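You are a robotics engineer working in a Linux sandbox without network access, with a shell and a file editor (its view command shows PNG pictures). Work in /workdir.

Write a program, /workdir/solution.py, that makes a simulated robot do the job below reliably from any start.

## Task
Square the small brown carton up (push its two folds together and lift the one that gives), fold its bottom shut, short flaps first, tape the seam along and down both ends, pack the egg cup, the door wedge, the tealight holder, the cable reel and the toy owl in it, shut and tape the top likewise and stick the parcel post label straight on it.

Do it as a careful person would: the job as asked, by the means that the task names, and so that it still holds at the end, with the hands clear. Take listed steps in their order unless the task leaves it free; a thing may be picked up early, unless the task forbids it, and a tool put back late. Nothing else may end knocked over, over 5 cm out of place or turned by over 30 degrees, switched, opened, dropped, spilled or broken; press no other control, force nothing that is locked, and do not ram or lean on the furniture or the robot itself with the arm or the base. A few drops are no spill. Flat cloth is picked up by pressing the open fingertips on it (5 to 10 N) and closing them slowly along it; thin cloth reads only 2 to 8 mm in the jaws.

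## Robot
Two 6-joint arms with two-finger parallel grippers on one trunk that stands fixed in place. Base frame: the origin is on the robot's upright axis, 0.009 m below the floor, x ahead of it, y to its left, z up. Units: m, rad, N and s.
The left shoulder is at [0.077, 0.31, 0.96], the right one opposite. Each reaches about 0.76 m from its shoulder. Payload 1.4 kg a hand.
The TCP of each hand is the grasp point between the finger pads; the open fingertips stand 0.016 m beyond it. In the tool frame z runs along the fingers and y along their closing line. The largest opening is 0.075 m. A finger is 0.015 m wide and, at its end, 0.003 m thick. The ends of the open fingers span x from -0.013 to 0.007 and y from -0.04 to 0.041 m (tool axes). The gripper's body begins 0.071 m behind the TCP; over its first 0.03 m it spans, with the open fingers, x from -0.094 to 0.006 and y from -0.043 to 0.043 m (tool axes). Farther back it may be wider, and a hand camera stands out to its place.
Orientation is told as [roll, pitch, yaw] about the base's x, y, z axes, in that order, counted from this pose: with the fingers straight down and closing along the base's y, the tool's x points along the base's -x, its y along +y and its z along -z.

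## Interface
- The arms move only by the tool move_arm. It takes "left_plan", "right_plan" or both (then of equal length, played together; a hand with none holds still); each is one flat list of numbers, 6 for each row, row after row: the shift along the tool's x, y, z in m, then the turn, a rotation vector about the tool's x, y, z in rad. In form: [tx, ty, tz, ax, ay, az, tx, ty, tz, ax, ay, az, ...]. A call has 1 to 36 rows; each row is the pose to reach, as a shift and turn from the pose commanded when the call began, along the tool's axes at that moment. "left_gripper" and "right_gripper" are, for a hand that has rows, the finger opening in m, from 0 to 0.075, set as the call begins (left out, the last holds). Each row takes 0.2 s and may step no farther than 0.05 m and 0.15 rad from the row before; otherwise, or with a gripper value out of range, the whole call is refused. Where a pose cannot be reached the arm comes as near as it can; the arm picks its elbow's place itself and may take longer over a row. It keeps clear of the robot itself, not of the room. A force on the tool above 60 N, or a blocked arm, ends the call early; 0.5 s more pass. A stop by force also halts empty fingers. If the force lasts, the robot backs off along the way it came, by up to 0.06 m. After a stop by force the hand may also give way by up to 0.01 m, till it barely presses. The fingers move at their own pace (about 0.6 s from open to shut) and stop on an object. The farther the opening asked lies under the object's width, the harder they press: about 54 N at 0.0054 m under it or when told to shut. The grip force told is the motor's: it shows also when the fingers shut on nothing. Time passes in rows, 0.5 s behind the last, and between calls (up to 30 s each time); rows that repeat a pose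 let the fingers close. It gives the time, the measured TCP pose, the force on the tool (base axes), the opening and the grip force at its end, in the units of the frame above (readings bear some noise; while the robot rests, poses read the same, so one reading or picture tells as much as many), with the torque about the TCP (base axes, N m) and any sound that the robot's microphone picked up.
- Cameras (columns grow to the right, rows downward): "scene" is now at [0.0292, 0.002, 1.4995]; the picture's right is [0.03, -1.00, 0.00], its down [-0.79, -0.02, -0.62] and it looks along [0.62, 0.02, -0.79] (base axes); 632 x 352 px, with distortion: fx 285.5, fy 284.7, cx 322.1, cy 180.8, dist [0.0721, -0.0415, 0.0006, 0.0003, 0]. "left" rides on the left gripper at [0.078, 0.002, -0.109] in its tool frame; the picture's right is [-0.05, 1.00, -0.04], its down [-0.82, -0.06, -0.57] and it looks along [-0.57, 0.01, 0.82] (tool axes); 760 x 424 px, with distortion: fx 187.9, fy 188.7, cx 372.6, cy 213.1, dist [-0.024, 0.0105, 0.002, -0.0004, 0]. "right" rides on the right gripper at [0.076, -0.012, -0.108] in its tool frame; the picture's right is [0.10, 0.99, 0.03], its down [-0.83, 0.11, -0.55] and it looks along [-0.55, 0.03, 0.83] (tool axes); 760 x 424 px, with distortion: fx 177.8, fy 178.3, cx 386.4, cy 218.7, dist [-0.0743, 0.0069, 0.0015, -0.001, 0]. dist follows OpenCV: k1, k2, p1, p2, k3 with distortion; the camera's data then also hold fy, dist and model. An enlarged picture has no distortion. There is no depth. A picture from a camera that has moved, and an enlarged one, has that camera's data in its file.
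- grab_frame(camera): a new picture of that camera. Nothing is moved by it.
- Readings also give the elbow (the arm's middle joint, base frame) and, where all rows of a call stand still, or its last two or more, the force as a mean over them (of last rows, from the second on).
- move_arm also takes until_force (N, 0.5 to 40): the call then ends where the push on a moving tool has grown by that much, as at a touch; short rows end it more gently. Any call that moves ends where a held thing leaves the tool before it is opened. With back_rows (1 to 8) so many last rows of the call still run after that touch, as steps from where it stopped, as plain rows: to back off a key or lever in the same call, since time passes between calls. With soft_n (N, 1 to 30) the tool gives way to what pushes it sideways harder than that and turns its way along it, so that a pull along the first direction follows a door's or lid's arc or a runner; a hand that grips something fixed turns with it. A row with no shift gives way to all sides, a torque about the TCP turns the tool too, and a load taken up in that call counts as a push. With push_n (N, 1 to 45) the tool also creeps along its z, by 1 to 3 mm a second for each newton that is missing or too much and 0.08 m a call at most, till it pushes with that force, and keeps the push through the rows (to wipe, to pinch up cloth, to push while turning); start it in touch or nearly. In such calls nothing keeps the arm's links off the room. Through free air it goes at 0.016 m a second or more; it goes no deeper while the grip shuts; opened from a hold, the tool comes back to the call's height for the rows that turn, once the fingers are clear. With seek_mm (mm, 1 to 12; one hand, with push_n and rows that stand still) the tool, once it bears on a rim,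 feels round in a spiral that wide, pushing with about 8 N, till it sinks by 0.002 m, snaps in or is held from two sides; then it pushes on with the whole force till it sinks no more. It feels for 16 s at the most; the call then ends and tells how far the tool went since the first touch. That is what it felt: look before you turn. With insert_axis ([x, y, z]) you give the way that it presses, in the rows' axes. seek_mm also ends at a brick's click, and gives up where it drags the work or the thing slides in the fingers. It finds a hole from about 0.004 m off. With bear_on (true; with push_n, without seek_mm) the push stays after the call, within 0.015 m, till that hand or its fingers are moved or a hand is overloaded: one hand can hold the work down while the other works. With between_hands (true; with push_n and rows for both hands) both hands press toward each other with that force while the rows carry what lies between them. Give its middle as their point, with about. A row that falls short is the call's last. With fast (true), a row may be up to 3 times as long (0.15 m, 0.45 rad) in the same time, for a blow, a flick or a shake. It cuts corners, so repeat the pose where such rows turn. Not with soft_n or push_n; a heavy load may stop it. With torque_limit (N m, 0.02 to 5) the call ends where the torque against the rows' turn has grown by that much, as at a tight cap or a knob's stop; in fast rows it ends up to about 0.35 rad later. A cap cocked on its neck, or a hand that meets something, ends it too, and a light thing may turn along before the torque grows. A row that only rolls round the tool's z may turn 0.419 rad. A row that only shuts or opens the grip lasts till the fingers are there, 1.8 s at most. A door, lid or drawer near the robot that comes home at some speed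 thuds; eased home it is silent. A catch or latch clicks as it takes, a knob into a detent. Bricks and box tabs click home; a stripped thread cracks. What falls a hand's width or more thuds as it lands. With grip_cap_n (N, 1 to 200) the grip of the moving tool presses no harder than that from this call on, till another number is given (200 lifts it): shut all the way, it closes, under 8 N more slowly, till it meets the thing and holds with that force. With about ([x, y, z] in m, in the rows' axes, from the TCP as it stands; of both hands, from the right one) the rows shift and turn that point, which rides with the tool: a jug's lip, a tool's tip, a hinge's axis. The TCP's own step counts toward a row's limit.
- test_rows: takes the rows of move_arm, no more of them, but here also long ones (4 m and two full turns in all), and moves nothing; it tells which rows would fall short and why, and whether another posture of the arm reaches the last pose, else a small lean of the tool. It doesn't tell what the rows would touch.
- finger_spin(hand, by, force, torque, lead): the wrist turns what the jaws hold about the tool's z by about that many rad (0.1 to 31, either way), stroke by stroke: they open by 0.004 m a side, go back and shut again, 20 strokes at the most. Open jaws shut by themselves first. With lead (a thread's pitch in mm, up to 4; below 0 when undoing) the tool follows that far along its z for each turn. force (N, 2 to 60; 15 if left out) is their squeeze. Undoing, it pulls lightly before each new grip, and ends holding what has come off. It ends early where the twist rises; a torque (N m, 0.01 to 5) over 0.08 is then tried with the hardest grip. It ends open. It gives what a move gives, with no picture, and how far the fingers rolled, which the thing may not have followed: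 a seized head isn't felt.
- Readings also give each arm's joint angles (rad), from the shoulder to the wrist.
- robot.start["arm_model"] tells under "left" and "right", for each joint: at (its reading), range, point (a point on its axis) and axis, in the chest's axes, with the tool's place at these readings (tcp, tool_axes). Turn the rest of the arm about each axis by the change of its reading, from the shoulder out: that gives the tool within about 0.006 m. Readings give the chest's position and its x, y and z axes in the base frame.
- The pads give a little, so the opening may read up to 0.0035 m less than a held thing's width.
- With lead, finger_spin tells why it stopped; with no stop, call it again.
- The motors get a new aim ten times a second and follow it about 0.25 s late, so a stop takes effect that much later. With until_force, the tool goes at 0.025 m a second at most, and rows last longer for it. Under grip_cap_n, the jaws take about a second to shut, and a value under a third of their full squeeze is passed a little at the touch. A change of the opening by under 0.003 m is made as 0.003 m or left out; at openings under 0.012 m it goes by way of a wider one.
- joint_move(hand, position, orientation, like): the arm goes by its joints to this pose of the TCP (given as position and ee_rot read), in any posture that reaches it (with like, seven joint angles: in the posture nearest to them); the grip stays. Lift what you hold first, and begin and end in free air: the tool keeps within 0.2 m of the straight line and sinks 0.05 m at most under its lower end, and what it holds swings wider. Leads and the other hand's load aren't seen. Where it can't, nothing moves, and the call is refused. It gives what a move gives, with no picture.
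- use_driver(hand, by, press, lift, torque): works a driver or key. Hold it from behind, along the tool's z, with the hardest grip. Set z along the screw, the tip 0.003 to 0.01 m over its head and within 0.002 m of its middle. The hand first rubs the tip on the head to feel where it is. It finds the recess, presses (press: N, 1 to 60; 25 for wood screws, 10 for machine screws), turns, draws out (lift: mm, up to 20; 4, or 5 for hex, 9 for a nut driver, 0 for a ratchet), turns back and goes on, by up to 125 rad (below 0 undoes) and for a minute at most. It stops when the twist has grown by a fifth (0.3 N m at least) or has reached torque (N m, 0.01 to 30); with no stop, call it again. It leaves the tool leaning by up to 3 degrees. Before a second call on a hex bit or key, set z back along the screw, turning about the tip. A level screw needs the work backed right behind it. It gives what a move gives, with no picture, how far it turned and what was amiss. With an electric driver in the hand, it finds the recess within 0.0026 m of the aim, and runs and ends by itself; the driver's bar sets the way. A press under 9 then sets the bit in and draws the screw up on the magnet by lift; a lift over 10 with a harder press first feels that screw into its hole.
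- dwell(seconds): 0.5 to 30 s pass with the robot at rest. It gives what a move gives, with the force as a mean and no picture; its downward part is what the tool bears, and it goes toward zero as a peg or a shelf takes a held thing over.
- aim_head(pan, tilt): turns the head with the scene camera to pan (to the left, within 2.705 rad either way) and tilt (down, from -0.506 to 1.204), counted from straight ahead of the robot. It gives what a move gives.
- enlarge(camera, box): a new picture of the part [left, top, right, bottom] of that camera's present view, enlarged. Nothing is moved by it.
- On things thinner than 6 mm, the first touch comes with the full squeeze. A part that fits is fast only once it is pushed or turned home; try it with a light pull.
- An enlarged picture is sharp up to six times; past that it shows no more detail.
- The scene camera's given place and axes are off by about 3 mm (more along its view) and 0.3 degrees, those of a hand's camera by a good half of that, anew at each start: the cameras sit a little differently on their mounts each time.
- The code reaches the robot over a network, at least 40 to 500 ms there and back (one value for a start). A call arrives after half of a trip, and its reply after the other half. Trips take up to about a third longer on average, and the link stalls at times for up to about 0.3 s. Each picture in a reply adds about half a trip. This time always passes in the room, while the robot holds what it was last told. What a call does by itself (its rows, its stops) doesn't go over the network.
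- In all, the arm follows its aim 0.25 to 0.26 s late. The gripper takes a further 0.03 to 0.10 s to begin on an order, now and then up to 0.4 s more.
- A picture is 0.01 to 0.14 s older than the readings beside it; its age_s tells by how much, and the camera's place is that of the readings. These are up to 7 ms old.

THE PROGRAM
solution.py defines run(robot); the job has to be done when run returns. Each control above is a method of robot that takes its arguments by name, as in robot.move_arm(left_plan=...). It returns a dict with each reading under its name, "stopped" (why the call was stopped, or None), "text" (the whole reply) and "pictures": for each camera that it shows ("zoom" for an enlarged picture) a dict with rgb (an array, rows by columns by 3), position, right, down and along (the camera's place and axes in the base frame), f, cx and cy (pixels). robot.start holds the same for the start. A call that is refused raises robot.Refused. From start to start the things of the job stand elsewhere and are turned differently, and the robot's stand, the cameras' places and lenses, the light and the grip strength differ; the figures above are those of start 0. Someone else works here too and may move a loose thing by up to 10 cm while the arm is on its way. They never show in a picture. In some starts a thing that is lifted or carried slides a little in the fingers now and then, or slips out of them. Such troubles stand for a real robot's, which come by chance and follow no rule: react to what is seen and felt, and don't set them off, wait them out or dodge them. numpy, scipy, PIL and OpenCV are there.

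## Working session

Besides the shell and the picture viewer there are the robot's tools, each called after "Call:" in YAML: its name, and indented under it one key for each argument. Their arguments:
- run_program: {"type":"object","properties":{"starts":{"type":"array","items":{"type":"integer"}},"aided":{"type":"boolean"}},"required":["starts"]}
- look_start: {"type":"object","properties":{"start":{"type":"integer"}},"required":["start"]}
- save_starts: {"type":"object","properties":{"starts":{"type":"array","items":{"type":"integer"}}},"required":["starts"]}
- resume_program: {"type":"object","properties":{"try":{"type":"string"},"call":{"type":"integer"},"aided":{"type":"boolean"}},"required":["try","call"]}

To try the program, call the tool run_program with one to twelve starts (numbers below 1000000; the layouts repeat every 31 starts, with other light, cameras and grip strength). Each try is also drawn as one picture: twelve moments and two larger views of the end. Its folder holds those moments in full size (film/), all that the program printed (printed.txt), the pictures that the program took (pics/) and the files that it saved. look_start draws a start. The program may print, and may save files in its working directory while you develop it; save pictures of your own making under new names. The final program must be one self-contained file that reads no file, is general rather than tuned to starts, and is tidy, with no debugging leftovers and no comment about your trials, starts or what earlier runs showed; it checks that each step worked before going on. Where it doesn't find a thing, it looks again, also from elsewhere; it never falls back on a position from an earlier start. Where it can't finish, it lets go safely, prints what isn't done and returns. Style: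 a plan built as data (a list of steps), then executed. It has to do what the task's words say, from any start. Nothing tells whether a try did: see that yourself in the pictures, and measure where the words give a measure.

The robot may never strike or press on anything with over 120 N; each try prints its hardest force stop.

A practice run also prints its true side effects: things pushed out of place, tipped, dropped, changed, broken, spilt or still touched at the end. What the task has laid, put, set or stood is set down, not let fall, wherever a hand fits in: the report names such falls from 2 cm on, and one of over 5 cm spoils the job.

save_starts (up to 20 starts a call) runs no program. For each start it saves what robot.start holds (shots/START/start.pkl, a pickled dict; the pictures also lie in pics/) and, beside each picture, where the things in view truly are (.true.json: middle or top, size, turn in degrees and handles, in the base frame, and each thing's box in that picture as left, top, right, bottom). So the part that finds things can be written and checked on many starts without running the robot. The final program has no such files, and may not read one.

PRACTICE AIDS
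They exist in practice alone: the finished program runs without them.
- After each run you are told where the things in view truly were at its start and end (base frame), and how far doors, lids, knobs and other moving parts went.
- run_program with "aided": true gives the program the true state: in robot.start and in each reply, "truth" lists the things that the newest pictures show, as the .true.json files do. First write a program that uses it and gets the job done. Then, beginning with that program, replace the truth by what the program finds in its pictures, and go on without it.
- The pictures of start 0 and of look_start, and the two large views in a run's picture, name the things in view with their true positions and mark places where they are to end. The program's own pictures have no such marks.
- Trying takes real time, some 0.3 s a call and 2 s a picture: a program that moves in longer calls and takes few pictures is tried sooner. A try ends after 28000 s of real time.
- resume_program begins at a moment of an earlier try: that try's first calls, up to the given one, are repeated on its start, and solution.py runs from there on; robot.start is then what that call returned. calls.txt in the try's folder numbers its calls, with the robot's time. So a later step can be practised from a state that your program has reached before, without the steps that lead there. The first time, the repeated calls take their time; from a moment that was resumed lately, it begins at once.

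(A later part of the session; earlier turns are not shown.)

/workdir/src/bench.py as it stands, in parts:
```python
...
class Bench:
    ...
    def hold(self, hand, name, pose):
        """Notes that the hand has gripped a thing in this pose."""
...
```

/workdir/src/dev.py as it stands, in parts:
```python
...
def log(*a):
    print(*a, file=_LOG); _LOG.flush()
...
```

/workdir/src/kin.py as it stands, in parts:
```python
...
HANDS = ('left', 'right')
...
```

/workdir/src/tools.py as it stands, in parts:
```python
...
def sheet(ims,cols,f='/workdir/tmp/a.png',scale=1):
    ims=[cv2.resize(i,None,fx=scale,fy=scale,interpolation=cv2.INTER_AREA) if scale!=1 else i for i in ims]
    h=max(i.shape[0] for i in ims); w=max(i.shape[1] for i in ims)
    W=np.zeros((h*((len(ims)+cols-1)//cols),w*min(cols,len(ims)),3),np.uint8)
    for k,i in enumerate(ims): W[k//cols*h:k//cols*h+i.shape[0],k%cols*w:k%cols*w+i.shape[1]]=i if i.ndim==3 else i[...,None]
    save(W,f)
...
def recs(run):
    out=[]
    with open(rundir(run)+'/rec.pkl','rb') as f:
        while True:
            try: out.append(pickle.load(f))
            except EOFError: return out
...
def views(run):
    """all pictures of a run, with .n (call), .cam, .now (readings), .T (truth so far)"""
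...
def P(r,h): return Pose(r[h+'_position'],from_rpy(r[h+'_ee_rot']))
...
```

```bash
cd /workdir && cat src/carry.py; sed -n '/^GUN/,/^def see_leaflet/p' src/find.py | head -130
```

```text
from fold import *  # LOCAL

# ---------------------------------------------------------------- taking things up and laying them down


def before(pose, gap):
    """Where the open fingers come to a pose from: from above, or from the side if one of them goes under the thing."""
    return pose.back(gap) if abs(pose.R[2, 1]) > 0.7 else pose.moved(gap * UP)


def opening_for(pose, width):
    return min(0.075, width + 0.033 - 0.017 * pose.R[2, 1] ** 2)


def take_up(bench, hand, name, find, grip, width, squeeze):
    """Comes over a thing, looks once more from there, and lifts it. grip(thing) is the hand's pose on what find() gave."""
    rig, pose = bench.rig, grip(find())
    opening = opening_for(pose, width)
    rig.travel(hand, before(pose, 0.07), opening)
    planned, pose = pose, grip(find(hand))
    log('hover', name, np.round((pose.p - planned.p) * 1000), '%.1f' % (pose.angle_to(planned) / DEG))  # DEV
    require(norm(pose.p - planned.p) < 0.02 and pose.angle_to(planned) < 20 * DEG, 'the %s has been moved' % name)
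    rig.move({hand: before(pose, 0.04)}, step=0.015)
    rig.true_up(hand)
    rig.move({hand: pose.moved(-0.004 * UP)}, step=0.012, rest=1)
    rig.grip(hand, 0, 7, grip_cap_n=squeeze)
    log('take', hand, name, rig.width(hand), '%.4f' % width, np.round((rig.pose(hand).p - pose.p) * 1000))  # DEV
    if not 0.5 * width < rig.width(hand) < 1.4 * width:
        rig.grip(hand, opening)
        raise Failed('the %s is not in the hand' % name)
    bench.hold(hand, name, pose)
    rig.move({hand: pose.moved(0.07 * UP)}, step=0.015, rest=1)


def lay_down(bench, hand, pose):
    """Sets what the hand holds down on the table, with the hand in this pose."""
    rig = bench.rig
    rig.travel(hand, pose.moved(0.05 * UP))
    bench.confirm_load(hand)
    rig.move({hand: pose.moved(-0.003 * UP)}, step=0.008, rest=1)
    bench.let_go(hand, pose)
    rig.move({hand: pose.moved(-0.002 * UP)}, rest=2)
    rig.grip(hand, opening_for(pose, rig.width(hand)))
    rig.move({hand: before(pose, 0.075)}, step=0.015)
GUN_BALLS = np.array([[x, 0, 0, .021] for x in (-.045, -.015, .015, .05)] +
                     [[.129 + .028 * math.cos(a), .0265 + .028 * math.sin(a), 0, .033] for a in np.arange(6) * math.pi / 3] +
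                     [[.19, -.015, -.005, .026], [.225, -.025, .012, .02], [.225, -.025, -.012, .02]])
GUN_HEIGHT, GUN_WEIGHT = 0.029, 5.2

# Its parts: each one's layer along z, its colour (1 steel, 2 blue, 3 tape) and the points of its hull.
GUN_PARTS = [(-2, 1, np.c_[vec((.055, -.02), (.055, .036), (.16, .036), (.24, -.035), (.16, -.027)), np.full(5, -0.027)]),
             (-1, 2, AXLE + ring(0.0357, -0.025)), (1, 2, HUB), (0, 3, AXLE + turned_part((.053, -.024), (.053, .026))),
             (0, 2, Box(Pose([0.005, 0, 0.002]), (0.063, 0.0105, 0.0155)).corners()),
             (0, 3, vec(*[(x, y, z) for x, y in ((0.247, -0.028), (0.226, -0.006)) for z in (-0.024, 0.024)]))]

# How it can lie: on its side plate, with that on top, or on either edge.
GUN_SIDES = [Pose(height * UP, rot(LEFT, -rise * DEG) @ rot(AHEAD, roll * DEG))
             for height, rise, roll in ((GUN_HEIGHT, 0, 0), (0.02, 4, 180), (0.017, 6.5, 90), (0.031, 22, -90))]


def gun_boxes(gun):
    return [Box(gun * Pose([.005, 0, 0]), (.066, .013, .018)), Box(gun * Pose([.125, .0265, 0]), (.057, .053, .029)),
            Box(gun * Pose([.21, -.015, 0]), (.04, .032, .029))]


def painted_gun(view, gun):
    """The gun's colours in a picture of half the size."""
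    eye, canvas = gun.local(view.pose.p), np.zeros((view.h // 2, view.w // 2), np.uint8)
    for _, colour, points in sorted(GUN_PARTS, key=lambda part: part[0] * np.sign(eye[2]) - norm(part[2].mean(0) - eye)):
        corners = np.clip(8 * view.project(gun.at(points)) - 8, -1e5, 1e5).astype(np.int32)
        cv2.fillConvexPoly(canvas, cv2.convexHull(corners), colour, shift=4)
    return canvas


def see_gun(view, level, table, last):
    """Tries the gun on each blue patch, in each way that it can lie; gives the pose that explains most blue and tape."""
    blue, brown, deep = (coloured(view, level, colour) for colour in (BLUE, CARD, TAPE))
    seen = (uncovered(view, level + 0.04, 2) * (1 + blue + (2 + deep) * brown)[1::2, 1::2]).astype(np.uint8)
    gains, fits = vec((0, 0, 0, 0, 0), (0, 0, -.5, 0, -.5), (0, -1.5, 1.5, -1.5, -1.5), (0, -1, -1, .5, 1)), []

    def counts(gun):
        return np.bincount((5 * painted_gun(view, gun) + seen).ravel(), minlength=20).reshape(4, 5)

    for handle in patches(view, opened(blue, 3), level + 0.03, 0.0012, 0.012):
        if max(handle.size) < 1.3 * min(handle.size) or table.distance(handle.pose.p) > 0.09:
            continue
        for lying, turn in itertools.product(GUN_SIDES, (0, math.pi)):
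            def pose(x):
                return level_pose(*handle.pose.p[:2] + x[:2], level, bearing(handle.pose.R[:, 0]) + turn + 10 * x[2]) * lying

            fit = minimize(lambda x: -(counts(pose(x)) * gains).sum(), np.zeros(3), method='Nelder-Mead',
                           options=dict(initial_simplex=0.02 * np.eye(4, 3) - 0.005, xatol=3e-4, fatol=30))
            tally = counts(pose(fit.x))
            shares = (tally * (gains > 0)).sum(1) / (tally[:, 1:].sum(1) + 0.05 * tally[2:, 1:].sum() + 10)
            share = min(shares[2] / 0.62, shares[3] / 0.45)
            unturned = last is not None and last.angle_to(pose(fit.x)) < 25 * DEG
            fits.append((-fit.fun * share * (1.5 if unturned else 1), share, pose(fit.x)))
    _, share, gun = max(fits, key=lambda fit: fit[0], default=(0, 0, None))
    log('gun', gun, '%.2f' % share, sorted(int(f[0]) for f in fits)[-2:])  # DEV
    return gun if share > 1 else None


def see_grasp(view, level, hand, grasp):
    """From the camera of the hand that holds the gun, what has become of this grasp if the handle has slid in the jaws."""
    def slid(x):
        return grasp * Pose(x[:3], rotv(x[3:]))

    blue = opened(coloured(view, level, BLUE), 3)
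    view.pose, view.arms = grasp * hand.inv() * view.pose, (np.zeros((0, 3)), np.zeros(0))
    fits = [fit_hulls(view, [hub], lambda x: [(grasp * slid(x).inv()).at(HUB)], vec(.01, .001, .005, .02, .5, .02))
            for hub in patches(view, blue, HUB[0, 2], 0.0002)]
    x, misfit = min(fits, key=lambda fit: fit[1], default=(0, 1))
    log('grasp', np.round(x * vec(1000, 1000, 1000, 57, 57, 57), 1), '%.4f' % misfit)  # DEV
    return slid(x) if misfit < 0.003 else grasp


# The label's axes: the origin in its middle, x from the end that is pinched to the other and z out of its print.
LABEL_LENGTH, LABEL_WIDTH, FEEDER_HEIGHT = 0.114, 0.076, 0.075
LABEL_HULL = np.vstack([ring(0.006, 0) + corner for corner in Box(Pose(np.zeros(3)), (0.051, 0.032, 0)).corners()[::2]])


def paper(view, level, height, least, most):
    """White patches with their print filled in and thin spurs taken off."""
    mask = bridged(white(view, level), 4 * millimetre(view, level))
    cv2.drawContours(mask, cv2.findContours(mask, cv2.RETR_EXTERNAL, cv2.CHAIN_APPROX_SIMPLE)[0], -1, 1, -1)
    return patches(view, opened(mask, 12 * millimetre(view, level)), height, least, most)


def see_label(view, level, height, ahead=AHEAD):
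    """The label lying level at about this height, with its x more or less this way."""
    fits = []
    for patch in paper(view, level, height, 0.005, 0.012):
        def pose(x):
            return level_pose(*patch.pose.p + x[:3], bearing(patch.pose.R[:, 0] * np.sign(patch.pose.R[:, 0] @ ahead)) + x[3])

        x, misfit = fit_hulls(view, [patch], lambda x: [pose(x).at(LABEL_HULL)], vec(.02, .02, .002, .3))
        fits.append((misfit, pose(x)))
    misfit, label = min(fits, key=lambda fit: fit[0], default=(1, None))
    log('label', label, '%.4f' % misfit)  # DEV
    return label if misfit < 0.005 else None


def see_leaflet(view, level):
```

```bash
cd /workdir && cat > tmp/c.py <<'E'
import sys; sys.path.insert(0,'/workdir/src')
from tools import *
ims=[]
for s,n in ((8,211),(7,221),(7,295),(7,470),(0,293),(5,730)):
    vs=views('064_start%d'%s)
    a=[v for v in vs if v.cam=='right' and v.n<=n][-1]; b=[v for v in vs if v.cam=='scene' and v.n>=n][0]
    print(s,a.n,b.n,b.T['blue tape gun'])
    ims+=[cv2.resize(a.rgb,(456,254)),cv2.resize(b.rgb,(456,254))]
sheet(ims,4)
E
python3 tmp/c.py | cut -c1-260
```

```text
8 211 212 {'name': 'blue tape gun', 'centre': [0.388, -0.42, 0.916], 'size': [0.307, 0.125, 0.058], 'yaw': 89.0, 'tilt': 89, 'foot_top_z': [0.75, 1.082], 'handles': [[0.389, -0.441, 1.009]], 'n': 212}
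7 221 222 {'name': 'blue tape gun', 'centre': [0.393, -0.442, 0.998], 'size': [0.307, 0.125, 0.058], 'yaw': 90.0, 'tilt': 92, 'foot_top_z': [0.832, 1.164], 'handles': [[0.391, -0.467, 1.09]], 'n': 222}
7 295 296 {'name': 'blue tape gun', 'centre': [0.419, -0.441, 0.993], 'size': [0.307, 0.125, 0.058], 'yaw': 54.0, 'tilt': 116, 'foot_top_z': [0.831, 1.155], 'handles': [[0.384, -0.466, 1.078]], 'n': 296}
7 470 471 {'name': 'blue tape gun', 'centre': [0.401, -0.442, 0.995], 'size': [0.307, 0.125, 0.058], 'yaw': 93.0, 'tilt': 92, 'foot_top_z': [0.829, 1.161], 'handles': [[0.401, -0.467, 1.087]], 'n': 471}
0 293 294 {'name': 'blue tape gun', 'centre': [0.516, -0.446, 1.005], 'size': [0.307, 0.125, 0.058], 'yaw': 75.0, 'tilt': 97, 'foot_top_z': [0.837, 1.173], 'handles': [[0.505, -0.469, 1.096]], 'n': 294}
5 730 731 {'name': 'blue tape gun', 'centre': [0.464, -0.418, 0.937], 'size': [0.307, 0.125, 0.058], 'yaw': 89.0, 'tilt': 91, 'foot_top_z': [0.771, 1.103], 'handles': [[0.463, -0.441, 1.029]], 'n': 731}
```

View /workdir/tmp/a.png

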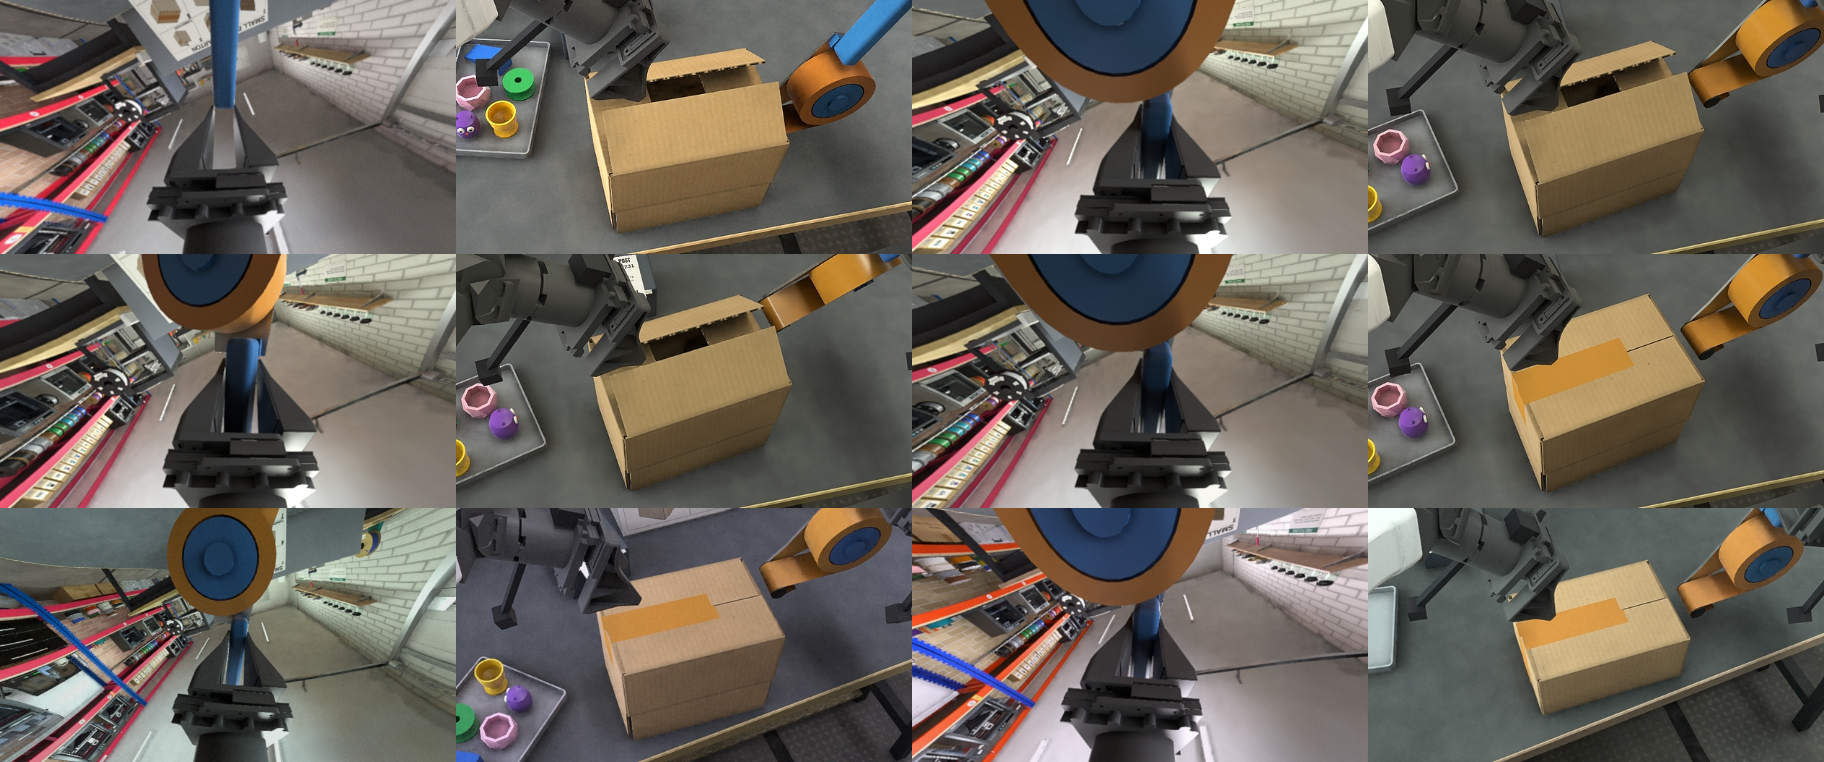

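```bash
cd /workdir && cat > tmp/c.py <<'E'
import sys; sys.path.insert(0,'/workdir/src')
from tools import *
import glob
for d in sorted(glob.glob('runs/06[234]_start*'))+sorted(glob.glob('runs/06[01]_start*')):
    run=d.split('/')[1]; rs=recs(run); out=[]; hold={h:None for h in HANDS}; gf=[]
    for r in rs:
        if 'left_position' not in r: continue
        a=r['args']
        for h in HANDS:
            w=r[h+'_gripper_width']
            if a.get(h+'_gripper')==0 and w>0.012 and 'grip_cap_n' in a:
                hold[h]=(r['clock'],r['n'],'G' if a['grip_cap_n']==200 else 'i'); 
                if a['grip_cap_n']==200: gf.append(r[h+'_grip_force'])
            elif hold[h] and r['stopped'] and 'left the tool' in r['stopped']:
                out.append('%s%d:DROP@%.0fs'%(hold[h][2],hold[h][1],r['clock']-hold[h][0])); hold[h]=None
            elif hold[h] and a.get(h+'_gripper',0)>0:
                out.append('%s%d:%.0f'%(hold[h][2],hold[h][1],r['clock']-hold[h][0])); hold[h]=None
    print(run,'F%.0f'%np.mean(gf or [0]),*out)
E
python3 tmp/c.py | cut -c1-330
```

```text
062_start3 F51 G69:13 G86:15 G105:11 G122:11 G141:17 G157:10 G295:30 G319:29 G343:67 G408:59 G440:DROP@21s
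062_start6 F60 G68:11 G84:18 G101:12 G118:13 G150:14 G167:13 G187:17 G337:61 G397:27 G419:59 i473:10 i488:20 i512:11 i527:20 i552:12 i567:26 i595:12 i610:18 i634:9 i649:20 G759:29
063_start1 F56 G67:11 G122:10 G210:65 G274:63 i328:10 i344:19 i369:20 i393:20 i417:21 i468:20 i494:21 G603:64 G673:63 G732:14
063_start8 F53 G71:12 G219:57 G251:58 G311:58 i365:10
064_start0 F54 G68:10 G124:10 G220:68 G287:29 G313:DROP@17s G337:17 G364:51 G403:DROP@34s
064_start10 F58 G67:10 G204:62 G237:63 G300:62 i356:18 i380:12 i396:19 i419:10 i435:23 i460:20 i484:11 i500:20 G613:63 G683:64 G759:10
064_start11 F54 G68:12 G199:66 G264:62 i352:12 i368:18 i391:11 i407:17 i430:11 i446:23 i470:11 i486:18 i509:11 i525:22 G647:67 G711:66 G770:12
064_start14 F50 G67:13 G124:9 G224:62 G288:62 i342:9 i358:17 i381:10 i397:17 i421:9 i438:22 i462:10 i478:16 i501:8 i517:21 G626:62 G689:62 G749:13
064_start16 F57 G68:12 G165:10 G356:60 G420:61 i475:10 i491:18 i514:2 i528:DROP@2s
064_start2 F51 G68:DROP@6s G81:DROP@2s G93:10 G219:67 G254:62 G287:DROP@14s
064_start5 F55 G93:17 G244:61 G308:63 i363:10 i380:22 i404:10 i420:18 i443:10 i459:22 i494:12 i511:17 i535:11 i552:22 G659:69
064_start7 F55 G68:9 G216:28 G238:9 G253:29 G275:9 G290:30 G313:DROP@13s G331:13 G346:61
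064_start8 F53 G71:13 G206:DROP@17s
064_start9 F60 G68:16
060_start12 F52 i328:11 i343:18 i368:10 i383:17 i407:12 i422:22 i448:20 i472:8 i487:22 G602:59 G672:DROP@12s
061_start12 F0
```

```bash
cd /workdir && cat > tmp/c.py <<'E'
import sys; sys.path.insert(0,'/workdir/src')
from tools import *
for run,n0,n1 in (('064_start2',68,70),('064_start2',81,82),('064_start2',287,290),('064_start7',313,316),('064_start0',313,317),('064_start0',403,414),('064_start8',206,213),('064_start0',287,292),('064_start7',290,294)):
    print(run)
    for r in recs(run):
        if n0<=r['n']<=n1 and 'right_plan' in r['args']:
            g=[t for t in r.get('truth',[]) if 'gun' in t['name']]
            print(' ',r['n'],r['clock'],len(r['args']['right_plan'])//6,P(r,'right'),r['right_gripper_width'],r['right_grip_force'],(r['stopped'] or '')[:18],*[(t['centre'],t['yaw'],t['tilt']) for t in g], [l for l in r['text'].split('\n') if 'sound' in l or 'thud' in l] or '')
E
python3 tmp/c.py | cut -c1-200
```

```text
064_start2
  68 116.5 7 [0.4408 -0.4435 0.7549 | -1.4 -22.5 7.7] 0.0219 50.6  ([0.505, -0.421, 0.766], 6.0, 0) 
  69 118.3 6 [0.4407 -0.4427 0.8221 | -1.1 -22.1 7.7] 0.0219 51.4  ([0.504, -0.42, 0.831], 6.0, 1) 
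  70 122.2 24 [0.3851 -0.5111 0.8233 | -2.8 -20.6 -76.9] 0.0 36.5 stopped in row 16  ([0.402, -0.545, 0.766], -53.0, 1) 
064_start2
  81 138.0 7 [0.3478 -0.5015 0.7542 | -3.0 -24.2 -50.7] 0.0219 51.2  ([0.402, -0.544, 0.766], -53.0, 0) 
  82 139.9 6 [0.3642 -0.5120 0.8383 | -1.7 -28.3 -51.3] 0.0 39.4 stopped in row 6 ( ([0.379, -0.574, 0.766], -46.0, 0) 
064_start2
  287 825.8 7 [0.4508 -0.5390 0.7615 | 2.2 6.5 75.5] 0.0219 51.0  ([0.453, -0.591, 0.766], -107.0, 0) 
  288 827.7 6 [0.4478 -0.5382 0.8221 | 3.4 6.8 75.7] 0.0219 51.1  ([0.449, -0.59, 0.824], -107.0, 1) 
  290 839.8 26 [0.3888 -0.4533 1.0659 | 86.3 -69.0 -91.8] 0.0 39.7 stopped in row 25  
064_start7
  313 892.0 7 [0.3553 -0.6404 0.7632 | -0.8 7.1 56.4] 0.0221 55.1  ([0.346, -0.687, 0.768], -124.0, 0) 
  314 893.9 6 [0.3500 -0.6354 0.8277 | 0.7 7.6 56.7] 0.0218 55.2  ([0.341, -0.683, 0.83], -123.0, 2) 
  316 905.0 25 [0.4285 -0.5003 1.0418 | 51.1 -75.5 -55.1] 0.0 42.1 stopped in row 20  
064_start0
  313 933.5 7 [0.5061 -0.6274 0.7715 | -0.4 4.3 84.5] 0.0218 54.1  ([0.521, -0.674, 0.778], -93.0, 0) 
  314 935.5 7 [0.5047 -0.6278 0.8415 | -0.4 4.6 84.4] 0.0218 54.1  ([0.519, -0.674, 0.846], -93.0, 0) 
  317 950.8 26 [0.4909 -0.4519 1.0829 | 92.2 -66.3 -90.1] 0.0 42.2 stopped in row 26  ['heard: thud']
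064_start0
  403 1189.0 7 [0.4911 -0.6105 0.7729 | -0.3 4.1 83.6] 0.0218 54.7  ([0.504, -0.658, 0.778], -95.0, 0) 
  404 1190.8 6 [0.4888 -0.6101 0.8314 | 0.6 4.2 83.7] 0.0218 54.3  ([0.501, -0.657, 0.834], -95.0, 1) 
  407 1205.8 26 [0.4913 -0.4493 1.0568 | 81.2 -63.2 -78.6] 0.0218 53.7  ([0.484, -0.444, 1.004], 90.0, 91) 
  411 1213.6 10 [0.4875 -0.4047 1.0487 | 77.4 -57.7 -70.7] 0.0218 53.9  ([0.477, -0.4, 0.998], 99.0, 88) 
  412 1215.4 6 [0.4848 -0.3912 1.0289 | 78.6 -58.0 -71.2] 0.0218 53.8  ([0.475, -0.387, 0.979], 98.0, 89) 
  413 1220.3 21 [0.4885 -0.3445 1.1263 | 64.2 -77.3 -61.8] 0.0218 53.7  ([0.479, -0.355, 1.075], 96.0, 89) 
  414 1222.8 12 [0.4861 -0.3137 1.1251 | 4.4 -82.9 -3.0] 0.0 36.7 stopped in row 8 ( ['heard: snap, thud, thud, thud']
064_start8
  206 623.2 7 [0.3547 -0.6478 0.7753 | 2.5 5.4 45.9] 0.0218 53.0  ([0.338, -0.703, 0.778], -129.0, 0) 
  207 625.1 6 [0.3514 -0.6453 0.8370 | 4.6 6.1 46.3] 0.0218 53.6  ([0.334, -0.701, 0.838], -129.0, 2) 
  209 636.9 22 [0.3811 -0.4635 1.0557 | 78.3 -58.5 -83.3] 0.0216 53.0  ([0.388, -0.42, 0.916], 89.0, 89) 
  213 640.0 24 [0.3928 -0.5852 0.9920 | -15.1 -66.9 -0.4] 0.0 38.4 stopped in row 9 ( 
064_start0
  287 866.5 7 [0.4953 -0.6019 0.7727 | -0.7 4.2 80.9] 0.0218 53.6  ([0.506, -0.651, 0.778], -98.0, 0) 
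  288 868.4 6 [0.4921 -0.6020 0.8394 | 0.4 5.2 81.1] 0.0218 53.7  ([0.502, -0.645, 0.805], -98.0, 11) 
  291 883.5 25 [0.4895 -0.4497 1.0534 | 80.0 -62.4 -78.6] 0.0218 53.7  ([0.516, -0.446, 1.005], 75.0, 97) 
064_start7
  290 833.6 7 [0.3543 -0.6399 0.7635 | -0.9 7.2 58.1] 0.0218 55.0  ([0.347, -0.687, 0.768], -122.0, 0) 
  291 835.5 6 [0.3500 -0.6357 0.8261 | 0.8 7.4 58.4] 0.0218 54.5  ([0.342, -0.684, 0.828], -121.0, 2) 
  293 848.1 26 [0.4042 -0.4467 1.0460 | 79.8 -63.7 -77.6] 0.0312 54.9  ([0.419, -0.441, 0.993], 54.0, 116) 
```

```bash
cd /workdir && ./lg 064_start0 170 | sed -n '/tape the bottom seam from one end attempt 0/,$p' | grep -v '^ true\|^steer\|^carton\|!!' | head -75
```

```text
===== tape the bottom seam from one end attempt 0 call 211 t 640.0 cpu 24
gun [0.499 -0.556 0.775 82.2] 1.31 [1208, 7804]
gun [0.500 -0.556 0.775 82.3] 1.30 [1237, 7779]
gun [0.500 -0.559 0.775 82.0] 1.33 [325, 10971]
hover tape gun [0 -3 0] 0.3
take right tape gun 0.021 0.023 [0 0 0]
choose lay_strip l [0, 65] 0.51 
grasp [-0.7 0 -0.3 0 0.2 -0.1] 0.0001
>> ('holding', ([-0.0765, -0.0014, -0.009])) [-0.6 0.6 -22.5] [-0.6 0 -0.5] [0.4, -0.194, 0.875] -92.0 90
>> [0.120 0.002 -0.028] [-0.6 0.8 -22.4] [1.1 6.1 -1.7] [0.399, -0.193, 0.875] -93.0 90
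>> [0.118 0.001 -0.049 ] [-0.6 0.8 -22.4] [2.2 6.3 -2.6] [0.399, -0.186, 0.875] -93.0 90
>> [0.103 0.007 0.019] [-0.6 0.8 -22.4] [0.2 0.2 -2.3] [0.396, -0.179, 0.875] -94.0 90
>> [0.103 0.002 0.009] [-0.6 0.8 -22.4] [-4.2 0.1 -4.4] [0.396, -0.179, 0.875] -94.0 90
>> [-0.030 -0.002 0.009] [-0.6 0.8 -22.4] [-0.6 0.8 -7.4] [0.396, -0.179, 0.875] -94.0 90
>> [-0.011 0.004 0.156] [-0.6 0.8 -22.4] [-1.8 -0.4 0.4] [0.396, -0.179, 0.875] -94.0 90
tape [0.3 0.3 0.3 0.3 0.29 0.3 ]
tape [0.26 0.27 0.26]
===== turn the carton end for end attempt 0 call 245 t 736.6 cpu 26
tape [0.3 0.3 0.3 0.3]
tape [-0.01 -0.01 -0.01 -0.01]
tape [0.3 0.29 0.29 0.28]
tape [0 0 -0.01 0 ]
tape [0 -0.01 -0.01 0 ]
tape [0.3 0.3 0.3 0.29]
===== tape the bottom seam from the other end attempt 0 call 276 t 839.9 cpu 31
gun [0.501 -0.551 0.775 82.6] 1.31 [1224, 7928]
gun [0.501 -0.551 0.775 82.4] 1.31 [1221, 7918]
gun [0.501 -0.555 0.775 82.7] 1.34 [557, 11083]
hover tape gun [0 -5 0] 0.2
take right tape gun 0.021 0.023 [1 0 2]
choose lay_strip l [0, 65] 0.50 
grasp [22.2 1.5 63.2 25.7 -11.3 8.7] 0.0003
XXXXX the tape gun has slid in the hand call 293
>> [0.1 -0.3 0.5] [-2.3 0.3 1.1] [0.56, -0.189, 0.875] 89.0 90
===== tape the bottom seam from the other end attempt 1 call 304 t 915.6 cpu 33
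gun [0.509 -0.575 0.775 87.3] 1.30 [975, 7516]
gun [0.508 -0.575 0.775 87.7] 1.31 [1012, 7470]
gun [0.508 -0.581 0.775 87.4] 1.35 [522, 11180]
hover tape gun [0 -5 0] 0.3
take right tape gun 0.021 0.023 [1 0 1]
choose lay_strip l [0, 65] 0.56 
XXXXX the move was stopped: stopped in row 26 (right hand): the held thing left the tool; the commanded pose is now the measured one call 317
>> [-0.2 0.2 0.1] [0.4 -0.1 -4.9] [0.559, -0.118, 0.875] 90.0 90
===== tape the bottom seam from the other end attempt 2 call 322 t 965.4 cpu 34
gun [0.507 -0.640 0.777 | -90.0 22.0 -82.8] 1.24 [1895, 3615]
choose move_gun 1 [0.500 -0.560 0.775 82.0] [5 32 1] [5.0, 0.0, 1.0] 2.69 [2.6 5.7 0 ]
gun [0.508 -0.641 0.777 | -90.0 22.0 -82.3] 1.26 [1958, 5590]
gun [0.544 -0.619 0.777 | -90.0 22.0 -66.8] 1.18 [2460, 5638]
hover tape gun [25 20 0] 15.5
XXXXX the tape gun has been moved call 326
>> [1.2 -0.2 -4.3] [0.6 0.3 0.3] [0.559, -0.118, 0.875] 90.0 90
===== tape the bottom seam from the other end attempt 3 call 329 t 982.4 cpu 43
gun [0.510 -0.641 0.777 | -90.0 22.0 -81.9] 1.26 [1946, 5579]
choose move_gun 1 [0.500 -0.560 0.775 82.0] [5 32 1] [5.0, 0.0, 1.0] 3.18 [2.8 6.2 0 ]
gun [0.508 -0.641 0.777 | -90.0 22.0 -82.5] 1.24 [1877, 5352]
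gun [0.512 -0.639 0.777 | -90.0 22.0 -81.0] 1.39 [3965, 9638]
hover tape gun [4 2 0] 1.5
take right tape gun 0.021 0.023 [2 -1 4]
gun [0.497 -0.560 0.775 83.3] 1.32 [1173, 7985]
gun [0.498 -0.561 0.775 82.9] 1.31 [1159, 7885]
gun [0.496 -0.564 0.775 83.7] 1.31 [0, 10790]
hover tape gun [-1 -3 0] 0.8
take right tape gun 0.021 0.023 [2 1 1]
choose lay_strip l [10, 55] 0.78 
grasp [-2 -0.2 -0.6 0 5.1 -0.4] 0.0001
>> ('holding', ([-0.0789, -0.0064, -0.004])) [-0.4 0.3 -21.3] [-2.6 0 -0.5] [0.559, -0.189, 0.875] 89.0 90
>> [0.095 -0.011 -0.027] [-0.4 0.3 -21.3] [0.1 5.1 -1.2] [0.555, -0.165, 0.875] 86.0 90
>> [0.098 -0.008 -0.045] [-0.4 0.3 -21.3] [1.1 5.6 -1.7] [0.555, -0.155, 0.875] 86.0 90
>> [0.103 0.005 0.018 ] [-0.4 0.3 -21.3] [-0.7 -0.2 -0.8] [0.555, -0.155, 0.875] 86.0 90
>> [0.105 -0.065 -0.048] [-0.4 0.3 -21.3] [0.6 0.2 -3.1] [0.555, -0.155, 0.875] 86.0 90
XXXXX the roller has slipped off the edge call 374
>> [-0.4 0.3 -21.3] [0.6 0.2 -3.1] [0.555, -0.155, 0.875] 86.0 90
===== tape the bottom seam from the other end attempt 4 call 386 t 1150.1 cpu 57
gun [0.497 -0.559 0.775 84.4] 1.31 [1109, 7799]
gun [0.496 -0.559 0.775 85.1] 1.31 [966, 7760]
```

```bash
cd /workdir && for s in 2 10; do A='.bf' ./lg 064_start$s 170 | sed -n '/tape the bottom seam from one end attempt 0/,/attempt 2\|end for end/p' | grep '^>>\|^tape\|XXX\|grasp\|choose\|heard'; done;  ./lg 064_start0 170 | tail -22 | grep '^>>\|XXX'
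```

```text
choose lay_strip l [0, 45] 0.11 
grasp [1.3 0.2 -0.4 0.1 4.9 0.4] 0.0001
>> ('holding', ([-0.0804, -0.0079, -0.003])) [0.2 -0.9 -23.4] [1.9 -0.2 -0.8] [0.309, -0.168, 0.863] -100.0 90 bbf=90 fbf=89 lbf=90 rbf=95
 !! heard: rip
>> [0.123 0.003 -0.027] [0 -0.9 -23.3] [1.6 6.3 -2.2] [0.31, -0.167, 0.863] -100.0 90 bbf=90 fbf=90 lbf=90 rbf=95
 !! heard: rip
>> [0.126 0.007 -0.047] [0 -0.9 -23.2] [5.1 7.5 -4.8] [0.31, -0.167, 0.863] -100.0 90 bbf=90 fbf=90 lbf=90 rbf=95
 !! heard: rip
>> [0.102 0.006 0.023] [0 -0.9 -23.2] [2.9 0.5 -4.3] [0.31, -0.167, 0.863] -100.0 90 bbf=90 fbf=90 lbf=91 rbf=95
>> [0.102 -0.002 0.011] [0 -0.9 -23.2] [0.3 0.3 -7.9] [0.31, -0.167, 0.863] -100.0 90 bbf=90 fbf=90 lbf=92 rbf=95
 !! heard: snap
>> [-0.028 0 0.011] [0 -0.9 -23.1] [-0.1 1.1 -8.1] [0.31, -0.167, 0.863] -100.0 90 bbf=90 fbf=90 lbf=92 rbf=95
>> [-0.011 0.006 0.153] [0 -0.8 -23.1] [-0.2 0.5 -0.8] [0.31, -0.167, 0.863] -100.0 90 bbf=90 fbf=90 lbf=92 rbf=95
tape [0 0 0 -0.01 0 0 ]
tape [0.1 0.21 -0.06 0.07 0.04 -0.03]
XXXXX the tape has not stuck to the seam call 244
>> [-0.6 -0.1 -0.8] [0.2 0 0.1] [0.311, -0.176, 0.863] -97.0 90 bbf=53 fbf=53 lbf=89 rbf=95
choose lay_strip l [0, 45] 0.17 
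grasp [-0.5 0 -0.3 0 5.2 0.1] 0.0001
>> ('holding', ([-0.0749, -0.0032, -0.002])) [0.2 -0.9 -23.3] [-0.5 0.1 -0.3] [0.316, -0.182, 0.863] -98.0 90 bbf=90 fbf=90 lbf=91 rbf=95
 !! heard: rip
>> [0.126 0.005 -0.027] [0 -1.8 -23.4] [3.3 8 -4.2] [0.318, -0.176, 0.863] -98.0 90 bbf=90 fbf=90 lbf=95 rbf=95
>> [0.126 0.006 -0.050] [0 -1.9 -23.4] [3.4 7.7 -3.7] [0.318, -0.176, 0.863] -98.0 90 bbf=90 fbf=90 lbf=95 rbf=95
>> [0.101 0.007 0.022] [0 -1.9 -23.2] [-0.3 -0.1 -1.5] [0.318, -0.174, 0.863] -98.0 90 bbf=90 fbf=90 lbf=95 rbf=95
>> [0.102 -0.000 0.011] [0 -1.9 -23.2] [-0.5 0.2 -8 ] [0.318, -0.174, 0.863] -98.0 90 bbf=90 fbf=90 lbf=95 rbf=95
 !! heard: snap
>> [-0.026 -0.001 0.011] [0 -1.9 -23.2] [0.1 1.1 -8.5] [0.318, -0.174, 0.863] -98.0 90 bbf=90 fbf=90 lbf=96 rbf=96
>> [-0.011 0.008 0.154 ] [0 -1.9 -23.2] [-0.9 0.3 -0.8] [0.318, -0.174, 0.863] -98.0 90 bbf=90 fbf=90 lbf=96 rbf=96
tape [0 0 0 -0.01 0 -0.01]
tape [0.04 0.03 0.28 -0.01 0.02 0 ]
XXXXX the tape has not stuck to the seam call 277
>> [-0.9 -0.2 -3.8] [0 0 1.1] [0.316, -0.18, 0.863] -96.0 90 bbf=53 fbf=53 lbf=89 rbf=95
choose lay_strip l [0, 45] 0.11 
grasp [1.8 0.3 -0.7 0.1 0.9 0.8] 0.0001
>> ('holding', ([-0.0858, -0.0094, -0.008])) [-0.4 -0.3 -23 ] [-1.5 0.3 0.8] [0.326, -0.187, 0.862] -94.0 90 bbf=90 fbf=90 lbf=97 rbf=91
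 !! heard: rip
>> [0.125 0.004 -0.023] [-0.5 -0.2 -22.8] [2.9 7.2 -3.5] [0.326, -0.187, 0.862] -94.0 90 bbf=90 fbf=90 lbf=97 rbf=91
 !! heard: rip
>> [0.125 0.005 -0.048] [-0.5 -0.2 -22.8] [2.4 6.9 -2.8] [0.326, -0.187, 0.862] -94.0 90 bbf=90 fbf=90 lbf=97 rbf=91
 !! heard: rip
>> [0.104 0.005 0.020] [-0.4 -0.3 -23 ] [2.4 0.8 -4 ] [0.326, -0.187, 0.862] -94.0 90 bbf=90 fbf=90 lbf=97 rbf=91
>> [0.103 -0.005 0.006] [-0.5 -0.2 -23 ] [0 0.3 -7.6] [0.326, -0.187, 0.862] -94.0 90 bbf=90 fbf=90 lbf=97 rbf=91
 !! heard: snap
>> [-0.028 -0.002 0.006] [-0.5 -0.2 -22.8] [-1.2 0.8 -6.8] [0.326, -0.187, 0.862] -94.0 90 bbf=90 fbf=90 lbf=97 rbf=91
>> [-0.009 0.005 0.153] [-0.5 -0.2 -22.8] [1.4 1.4 -2.5] [0.326, -0.187, 0.862] -94.0 90 bbf=90 fbf=90 lbf=97 rbf=91
tape [0 0 0 0 0 0.01]
tape [0.03 0.29 0.2 0.01 0.01 -0.02]
XXXXX the tape has not stuck to the seam call 227
>> [-0.2 -0.3 -1.3] [0.1 -0.2 2 ] [0.326, -0.187, 0.862] -94.0 90 bbf=53 fbf=53 lbf=97 rbf=88
choose lay_strip l [0, 45] 0.25 
grasp [1.6 0.3 -0.4 0.1 0.1 0.7] 0.0001
>> ('holding', ([-0.0766, -0.0014, -0.003])) [-0.6 0.6 -21.9] [1 0.1 -0.6] [0.325, -0.187, 0.862] -93.0 90 bbf=89 fbf=90 lbf=97 rbf=90
 !! heard: rip
>> [0.124 0.005 -0.023] [-0.5 0.4 -22.1] [1.6 7.1 -2.5] [0.325, -0.187, 0.862] -93.0 90 bbf=89 fbf=90 lbf=97 rbf=90
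 !! heard: rip
>> [0.126 0.004 -0.049 ] [-0.5 0.4 -22.2] [4 8.1 -4.2] [0.325, -0.187, 0.862] -93.0 90 bbf=89 fbf=90 lbf=97 rbf=90
 !! heard: rip
>> [0.103 0.003 0.020] [-0.3 0.3 -22.8] [1.2 0.3 -2.3] [0.324, -0.187, 0.862] -93.0 90 bbf=90 fbf=90 lbf=97 rbf=90
 !! heard: rip
>> [0.102 -0.004 0.006] [-0.3 0.3 -22.8] [-1.3 0.2 -6.7] [0.324, -0.187, 0.862] -93.0 90 bbf=90 fbf=90 lbf=97 rbf=91
 !! heard: rip, rip, rip
>> [-0.028 -0.004 0.006] [-0.3 0.3 -22.8] [-0.6 0.8 -7.3] [0.324, -0.187, 0.862] -93.0 90 bbf=90 fbf=90 lbf=97 rbf=92
 !! heard: snap
>> [-0.010 0.004 0.153] [-0.3 0.3 -22.8] [-1.3 0.1 0 ] [0.324, -0.187, 0.862] -93.0 90 bbf=90 fbf=90 lbf=97 rbf=92
tape [0.29 0.29 0.29 0.3 0.3 0.3 ]
tape [0.7 0.69 0.69]
>> ('holding', ([-0.079 , -0.0042, -0.004])) [-0.7 0.5 -21.2] [-0.4 -0.1 -0.5] [0.556, -0.186, 0.875] 90.0 90
>> [0.093 -0.011 -0.025] [-0.7 0.5 -21.2] [0 5.2 -1.3] [0.55, -0.162, 0.875] 87.0 90
>> [0.091 -0.013 -0.045] [-0.7 0.5 -21.2] [1.8 6.1 -2.5] [0.549, -0.149, 0.875] 87.0 90
>> [0.103 0.005 0.018] [-0.7 0.5 -21.2] [0.7 0.3 -2.3] [0.549, -0.149, 0.875] 87.0 90
XXXXX the move was stopped: stopped in row 8 (right hand): the held thing left the tool; the commanded pose is now the measured one call 414
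>> [0 0.3 -24.9] [0.1 0.1 -4.9] [0.549, -0.144, 0.875] 87.0 90
```

```bash
cd /workdir && cat > tmp/v.py <<'E'
"""v.py cols width run:n[:cam] ... -> first picture at/after call n"""
import sys; sys.path.insert(0,'/workdir/src')
from tools import *
cols,w=int(sys.argv[1]),int(sys.argv[2]); ims=[]; C={}
for a in sys.argv[3:]:
    run,n,*cam=a.split(':'); run=run.replace('s','_start'); n=int(n)
    vs=C.setdefault(run,None) or views(run); C[run]=vs
    vs=[v for v in vs if not cam or v.cam[0]==cam[0]]
    v=[v for v in vs if v.n>=n][0] if n>0 else [v for v in vs if v.n<=-n][-1]
    im=cv2.resize(v.rgb,(w,w*v.h//v.w),interpolation=cv2.INTER_AREA); cv2.putText(im,'%s %d'%(run.split('start')[1],v.n),(3,14),0,.5,(255,255,0),1); ims.append(im)
sheet(ims,cols); print('ok')
E
python3 tmp/v.py 3 520 064s2:-244:s 064s2:-277:s 064s10:-227:s 064s2:-244:r 064s2:-277:r 064s10:-227:r
```

```text
ok
```

View /workdir/tmp/a.png

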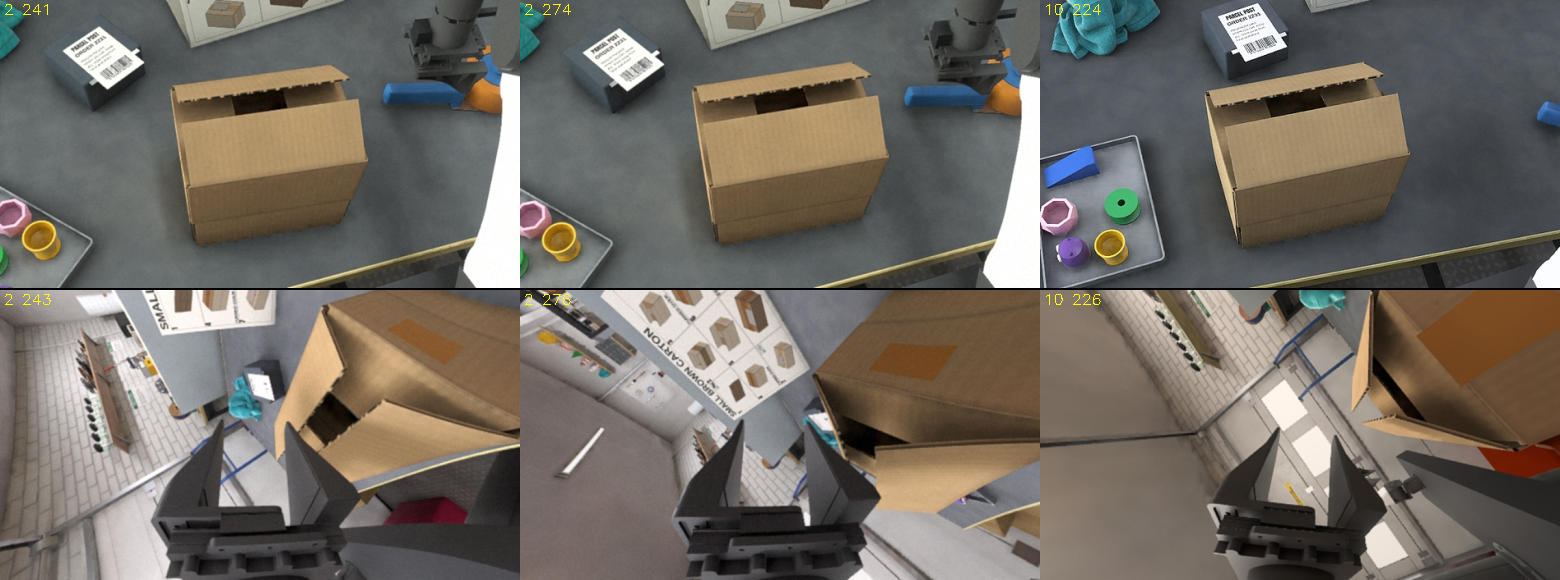

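```bash
cd /workdir; cat > tmp/c.py <<'E'
import glob,re
for f in sorted(glob.glob('runs/06[0-4]_*/log.txt')):
    L=open(f).read().split('\n')
    for i,l in enumerate(L):
        if l.startswith(">> ('holding"):
            o=[];s=''
            for m in L[i+1:i+40]:
                if 'heard' in m: s='S' if 'snap' in m else 'r'*m.count('rip')
                if m.startswith('>> [') and len(o)<6:
                    v=re.findall(r'-?[\d.]+(?:e-?\d+)?',m)[:3]; o.append('%d,%d%s'%(float(v[0])*1000,float(v[2])*1000,s)); s=''
            print(f[5:-8],*o)
E
python3 tmp/c.py
```

```text
060_start12 120,-55 102,21r -33,12S -10,149S
062_start3 125,-23r 126,-48r 102,23r -31,10rrrr -12,153S
062_start3 125,-23r 126,-50r 103,21r -32,10rrr -10,151S
062_start3
062_start6 125,-25r 125,-49r 103,21r -30,9rrr -11,152S
062_start6 125,-26r 125,-49r 105,23r -32,8rrr -8,148S
063_start1 117,-24r 120,-45r 104,23 -31,7S -9,152S
063_start1 122,-27r 122,-48r 106,28r -31,8rrr -11,152S
063_start1 122,-24r 121,-49r 104,26r -30,8rrr -9,151S
063_start1 121,-27r 122,-47r 105,27r -30,8rrr -9,150S
063_start8 119,-28 120,-48 103,23r -30,9S -10,152
063_start8 120,-25r 120,-48 103,22r 94,-38r -9,152S
063_start8 120,-23r 120,-47 103,24r -31,13rrrr -9,151S
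064_start0 120,-28r 118,-49r 103,19rr 103,9 -30,9rrr -11,156S
064_start0 95,-27r 98,-45r 103,18r 105,-48S
064_start0 93,-25r 91,-45r 103,18r
064_start10 125,-23r 125,-48r 104,20r 103,6 -28,6S -9,153
064_start10 124,-23r 126,-49r 103,20r 102,6r -28,6rrr -10,153S
064_start10 125,-25r 125,-50r 102,20r 101,6 -28,7S -10,151
064_start10 125,-25r 125,-52r 105,24rr 102,7 -25,7S -9,151
064_start10 124,-27r 125,-54r 103,22rr 102,5 -25,6rrr -10,151S
064_start11 123,-28r 125,-52r 103,19r 104,8 -26,7rrr -11,152S
064_start11 122,-29r 126,-52r 106,27rr 103,8 -28,7r -9,153S
064_start11 123,-30r 125,-54S 105,26S 103,9 -27,9rrr -11,149S
064_start11 122,-29r 126,-54S 104,28S 102,8r -28,7rrr -11,149S
064_start14 116,-29r 125,-51r 108,24rr 103,12 -29,12rrr -8,148S
064_start14 117,-28r 125,-50r 107,27r 103,12r -30,13rrr -9,149S
064_start14 118,-27r 125,-53S 108,27S 103,12r -32,12rrr -9,148S
064_start14 117,-29r 124,-53S 108,25S 102,11r -31,12rrr -8,149S
064_start16 119,-22r 125,-45r 102,18r 101,12r -30,13rrr -12,152S
064_start16 119,-24r 124,-48r 102,20r 100,13r -30,13rrr -11,155S
064_start2 123,-27r 126,-47r 102,23r 102,11 -28,11S -11,153
064_start2 126,-27r 126,-50 101,22 102,11 -26,11S -11,154
064_start5 122,-25r 126,-49r 102,21r 105,5r -26,4rrr -12,148S
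064_start5 123,-28r 126,-50r 103,21r 103,5r -28,5rrr -9,152S
064_start5 123,-27r 125,-50r 101,20rr 104,4 -26,5rrr -10,149S
064_start7 120,-25r 125,-50r 105,18r 101,10r -27,10rrr -10,151S
```

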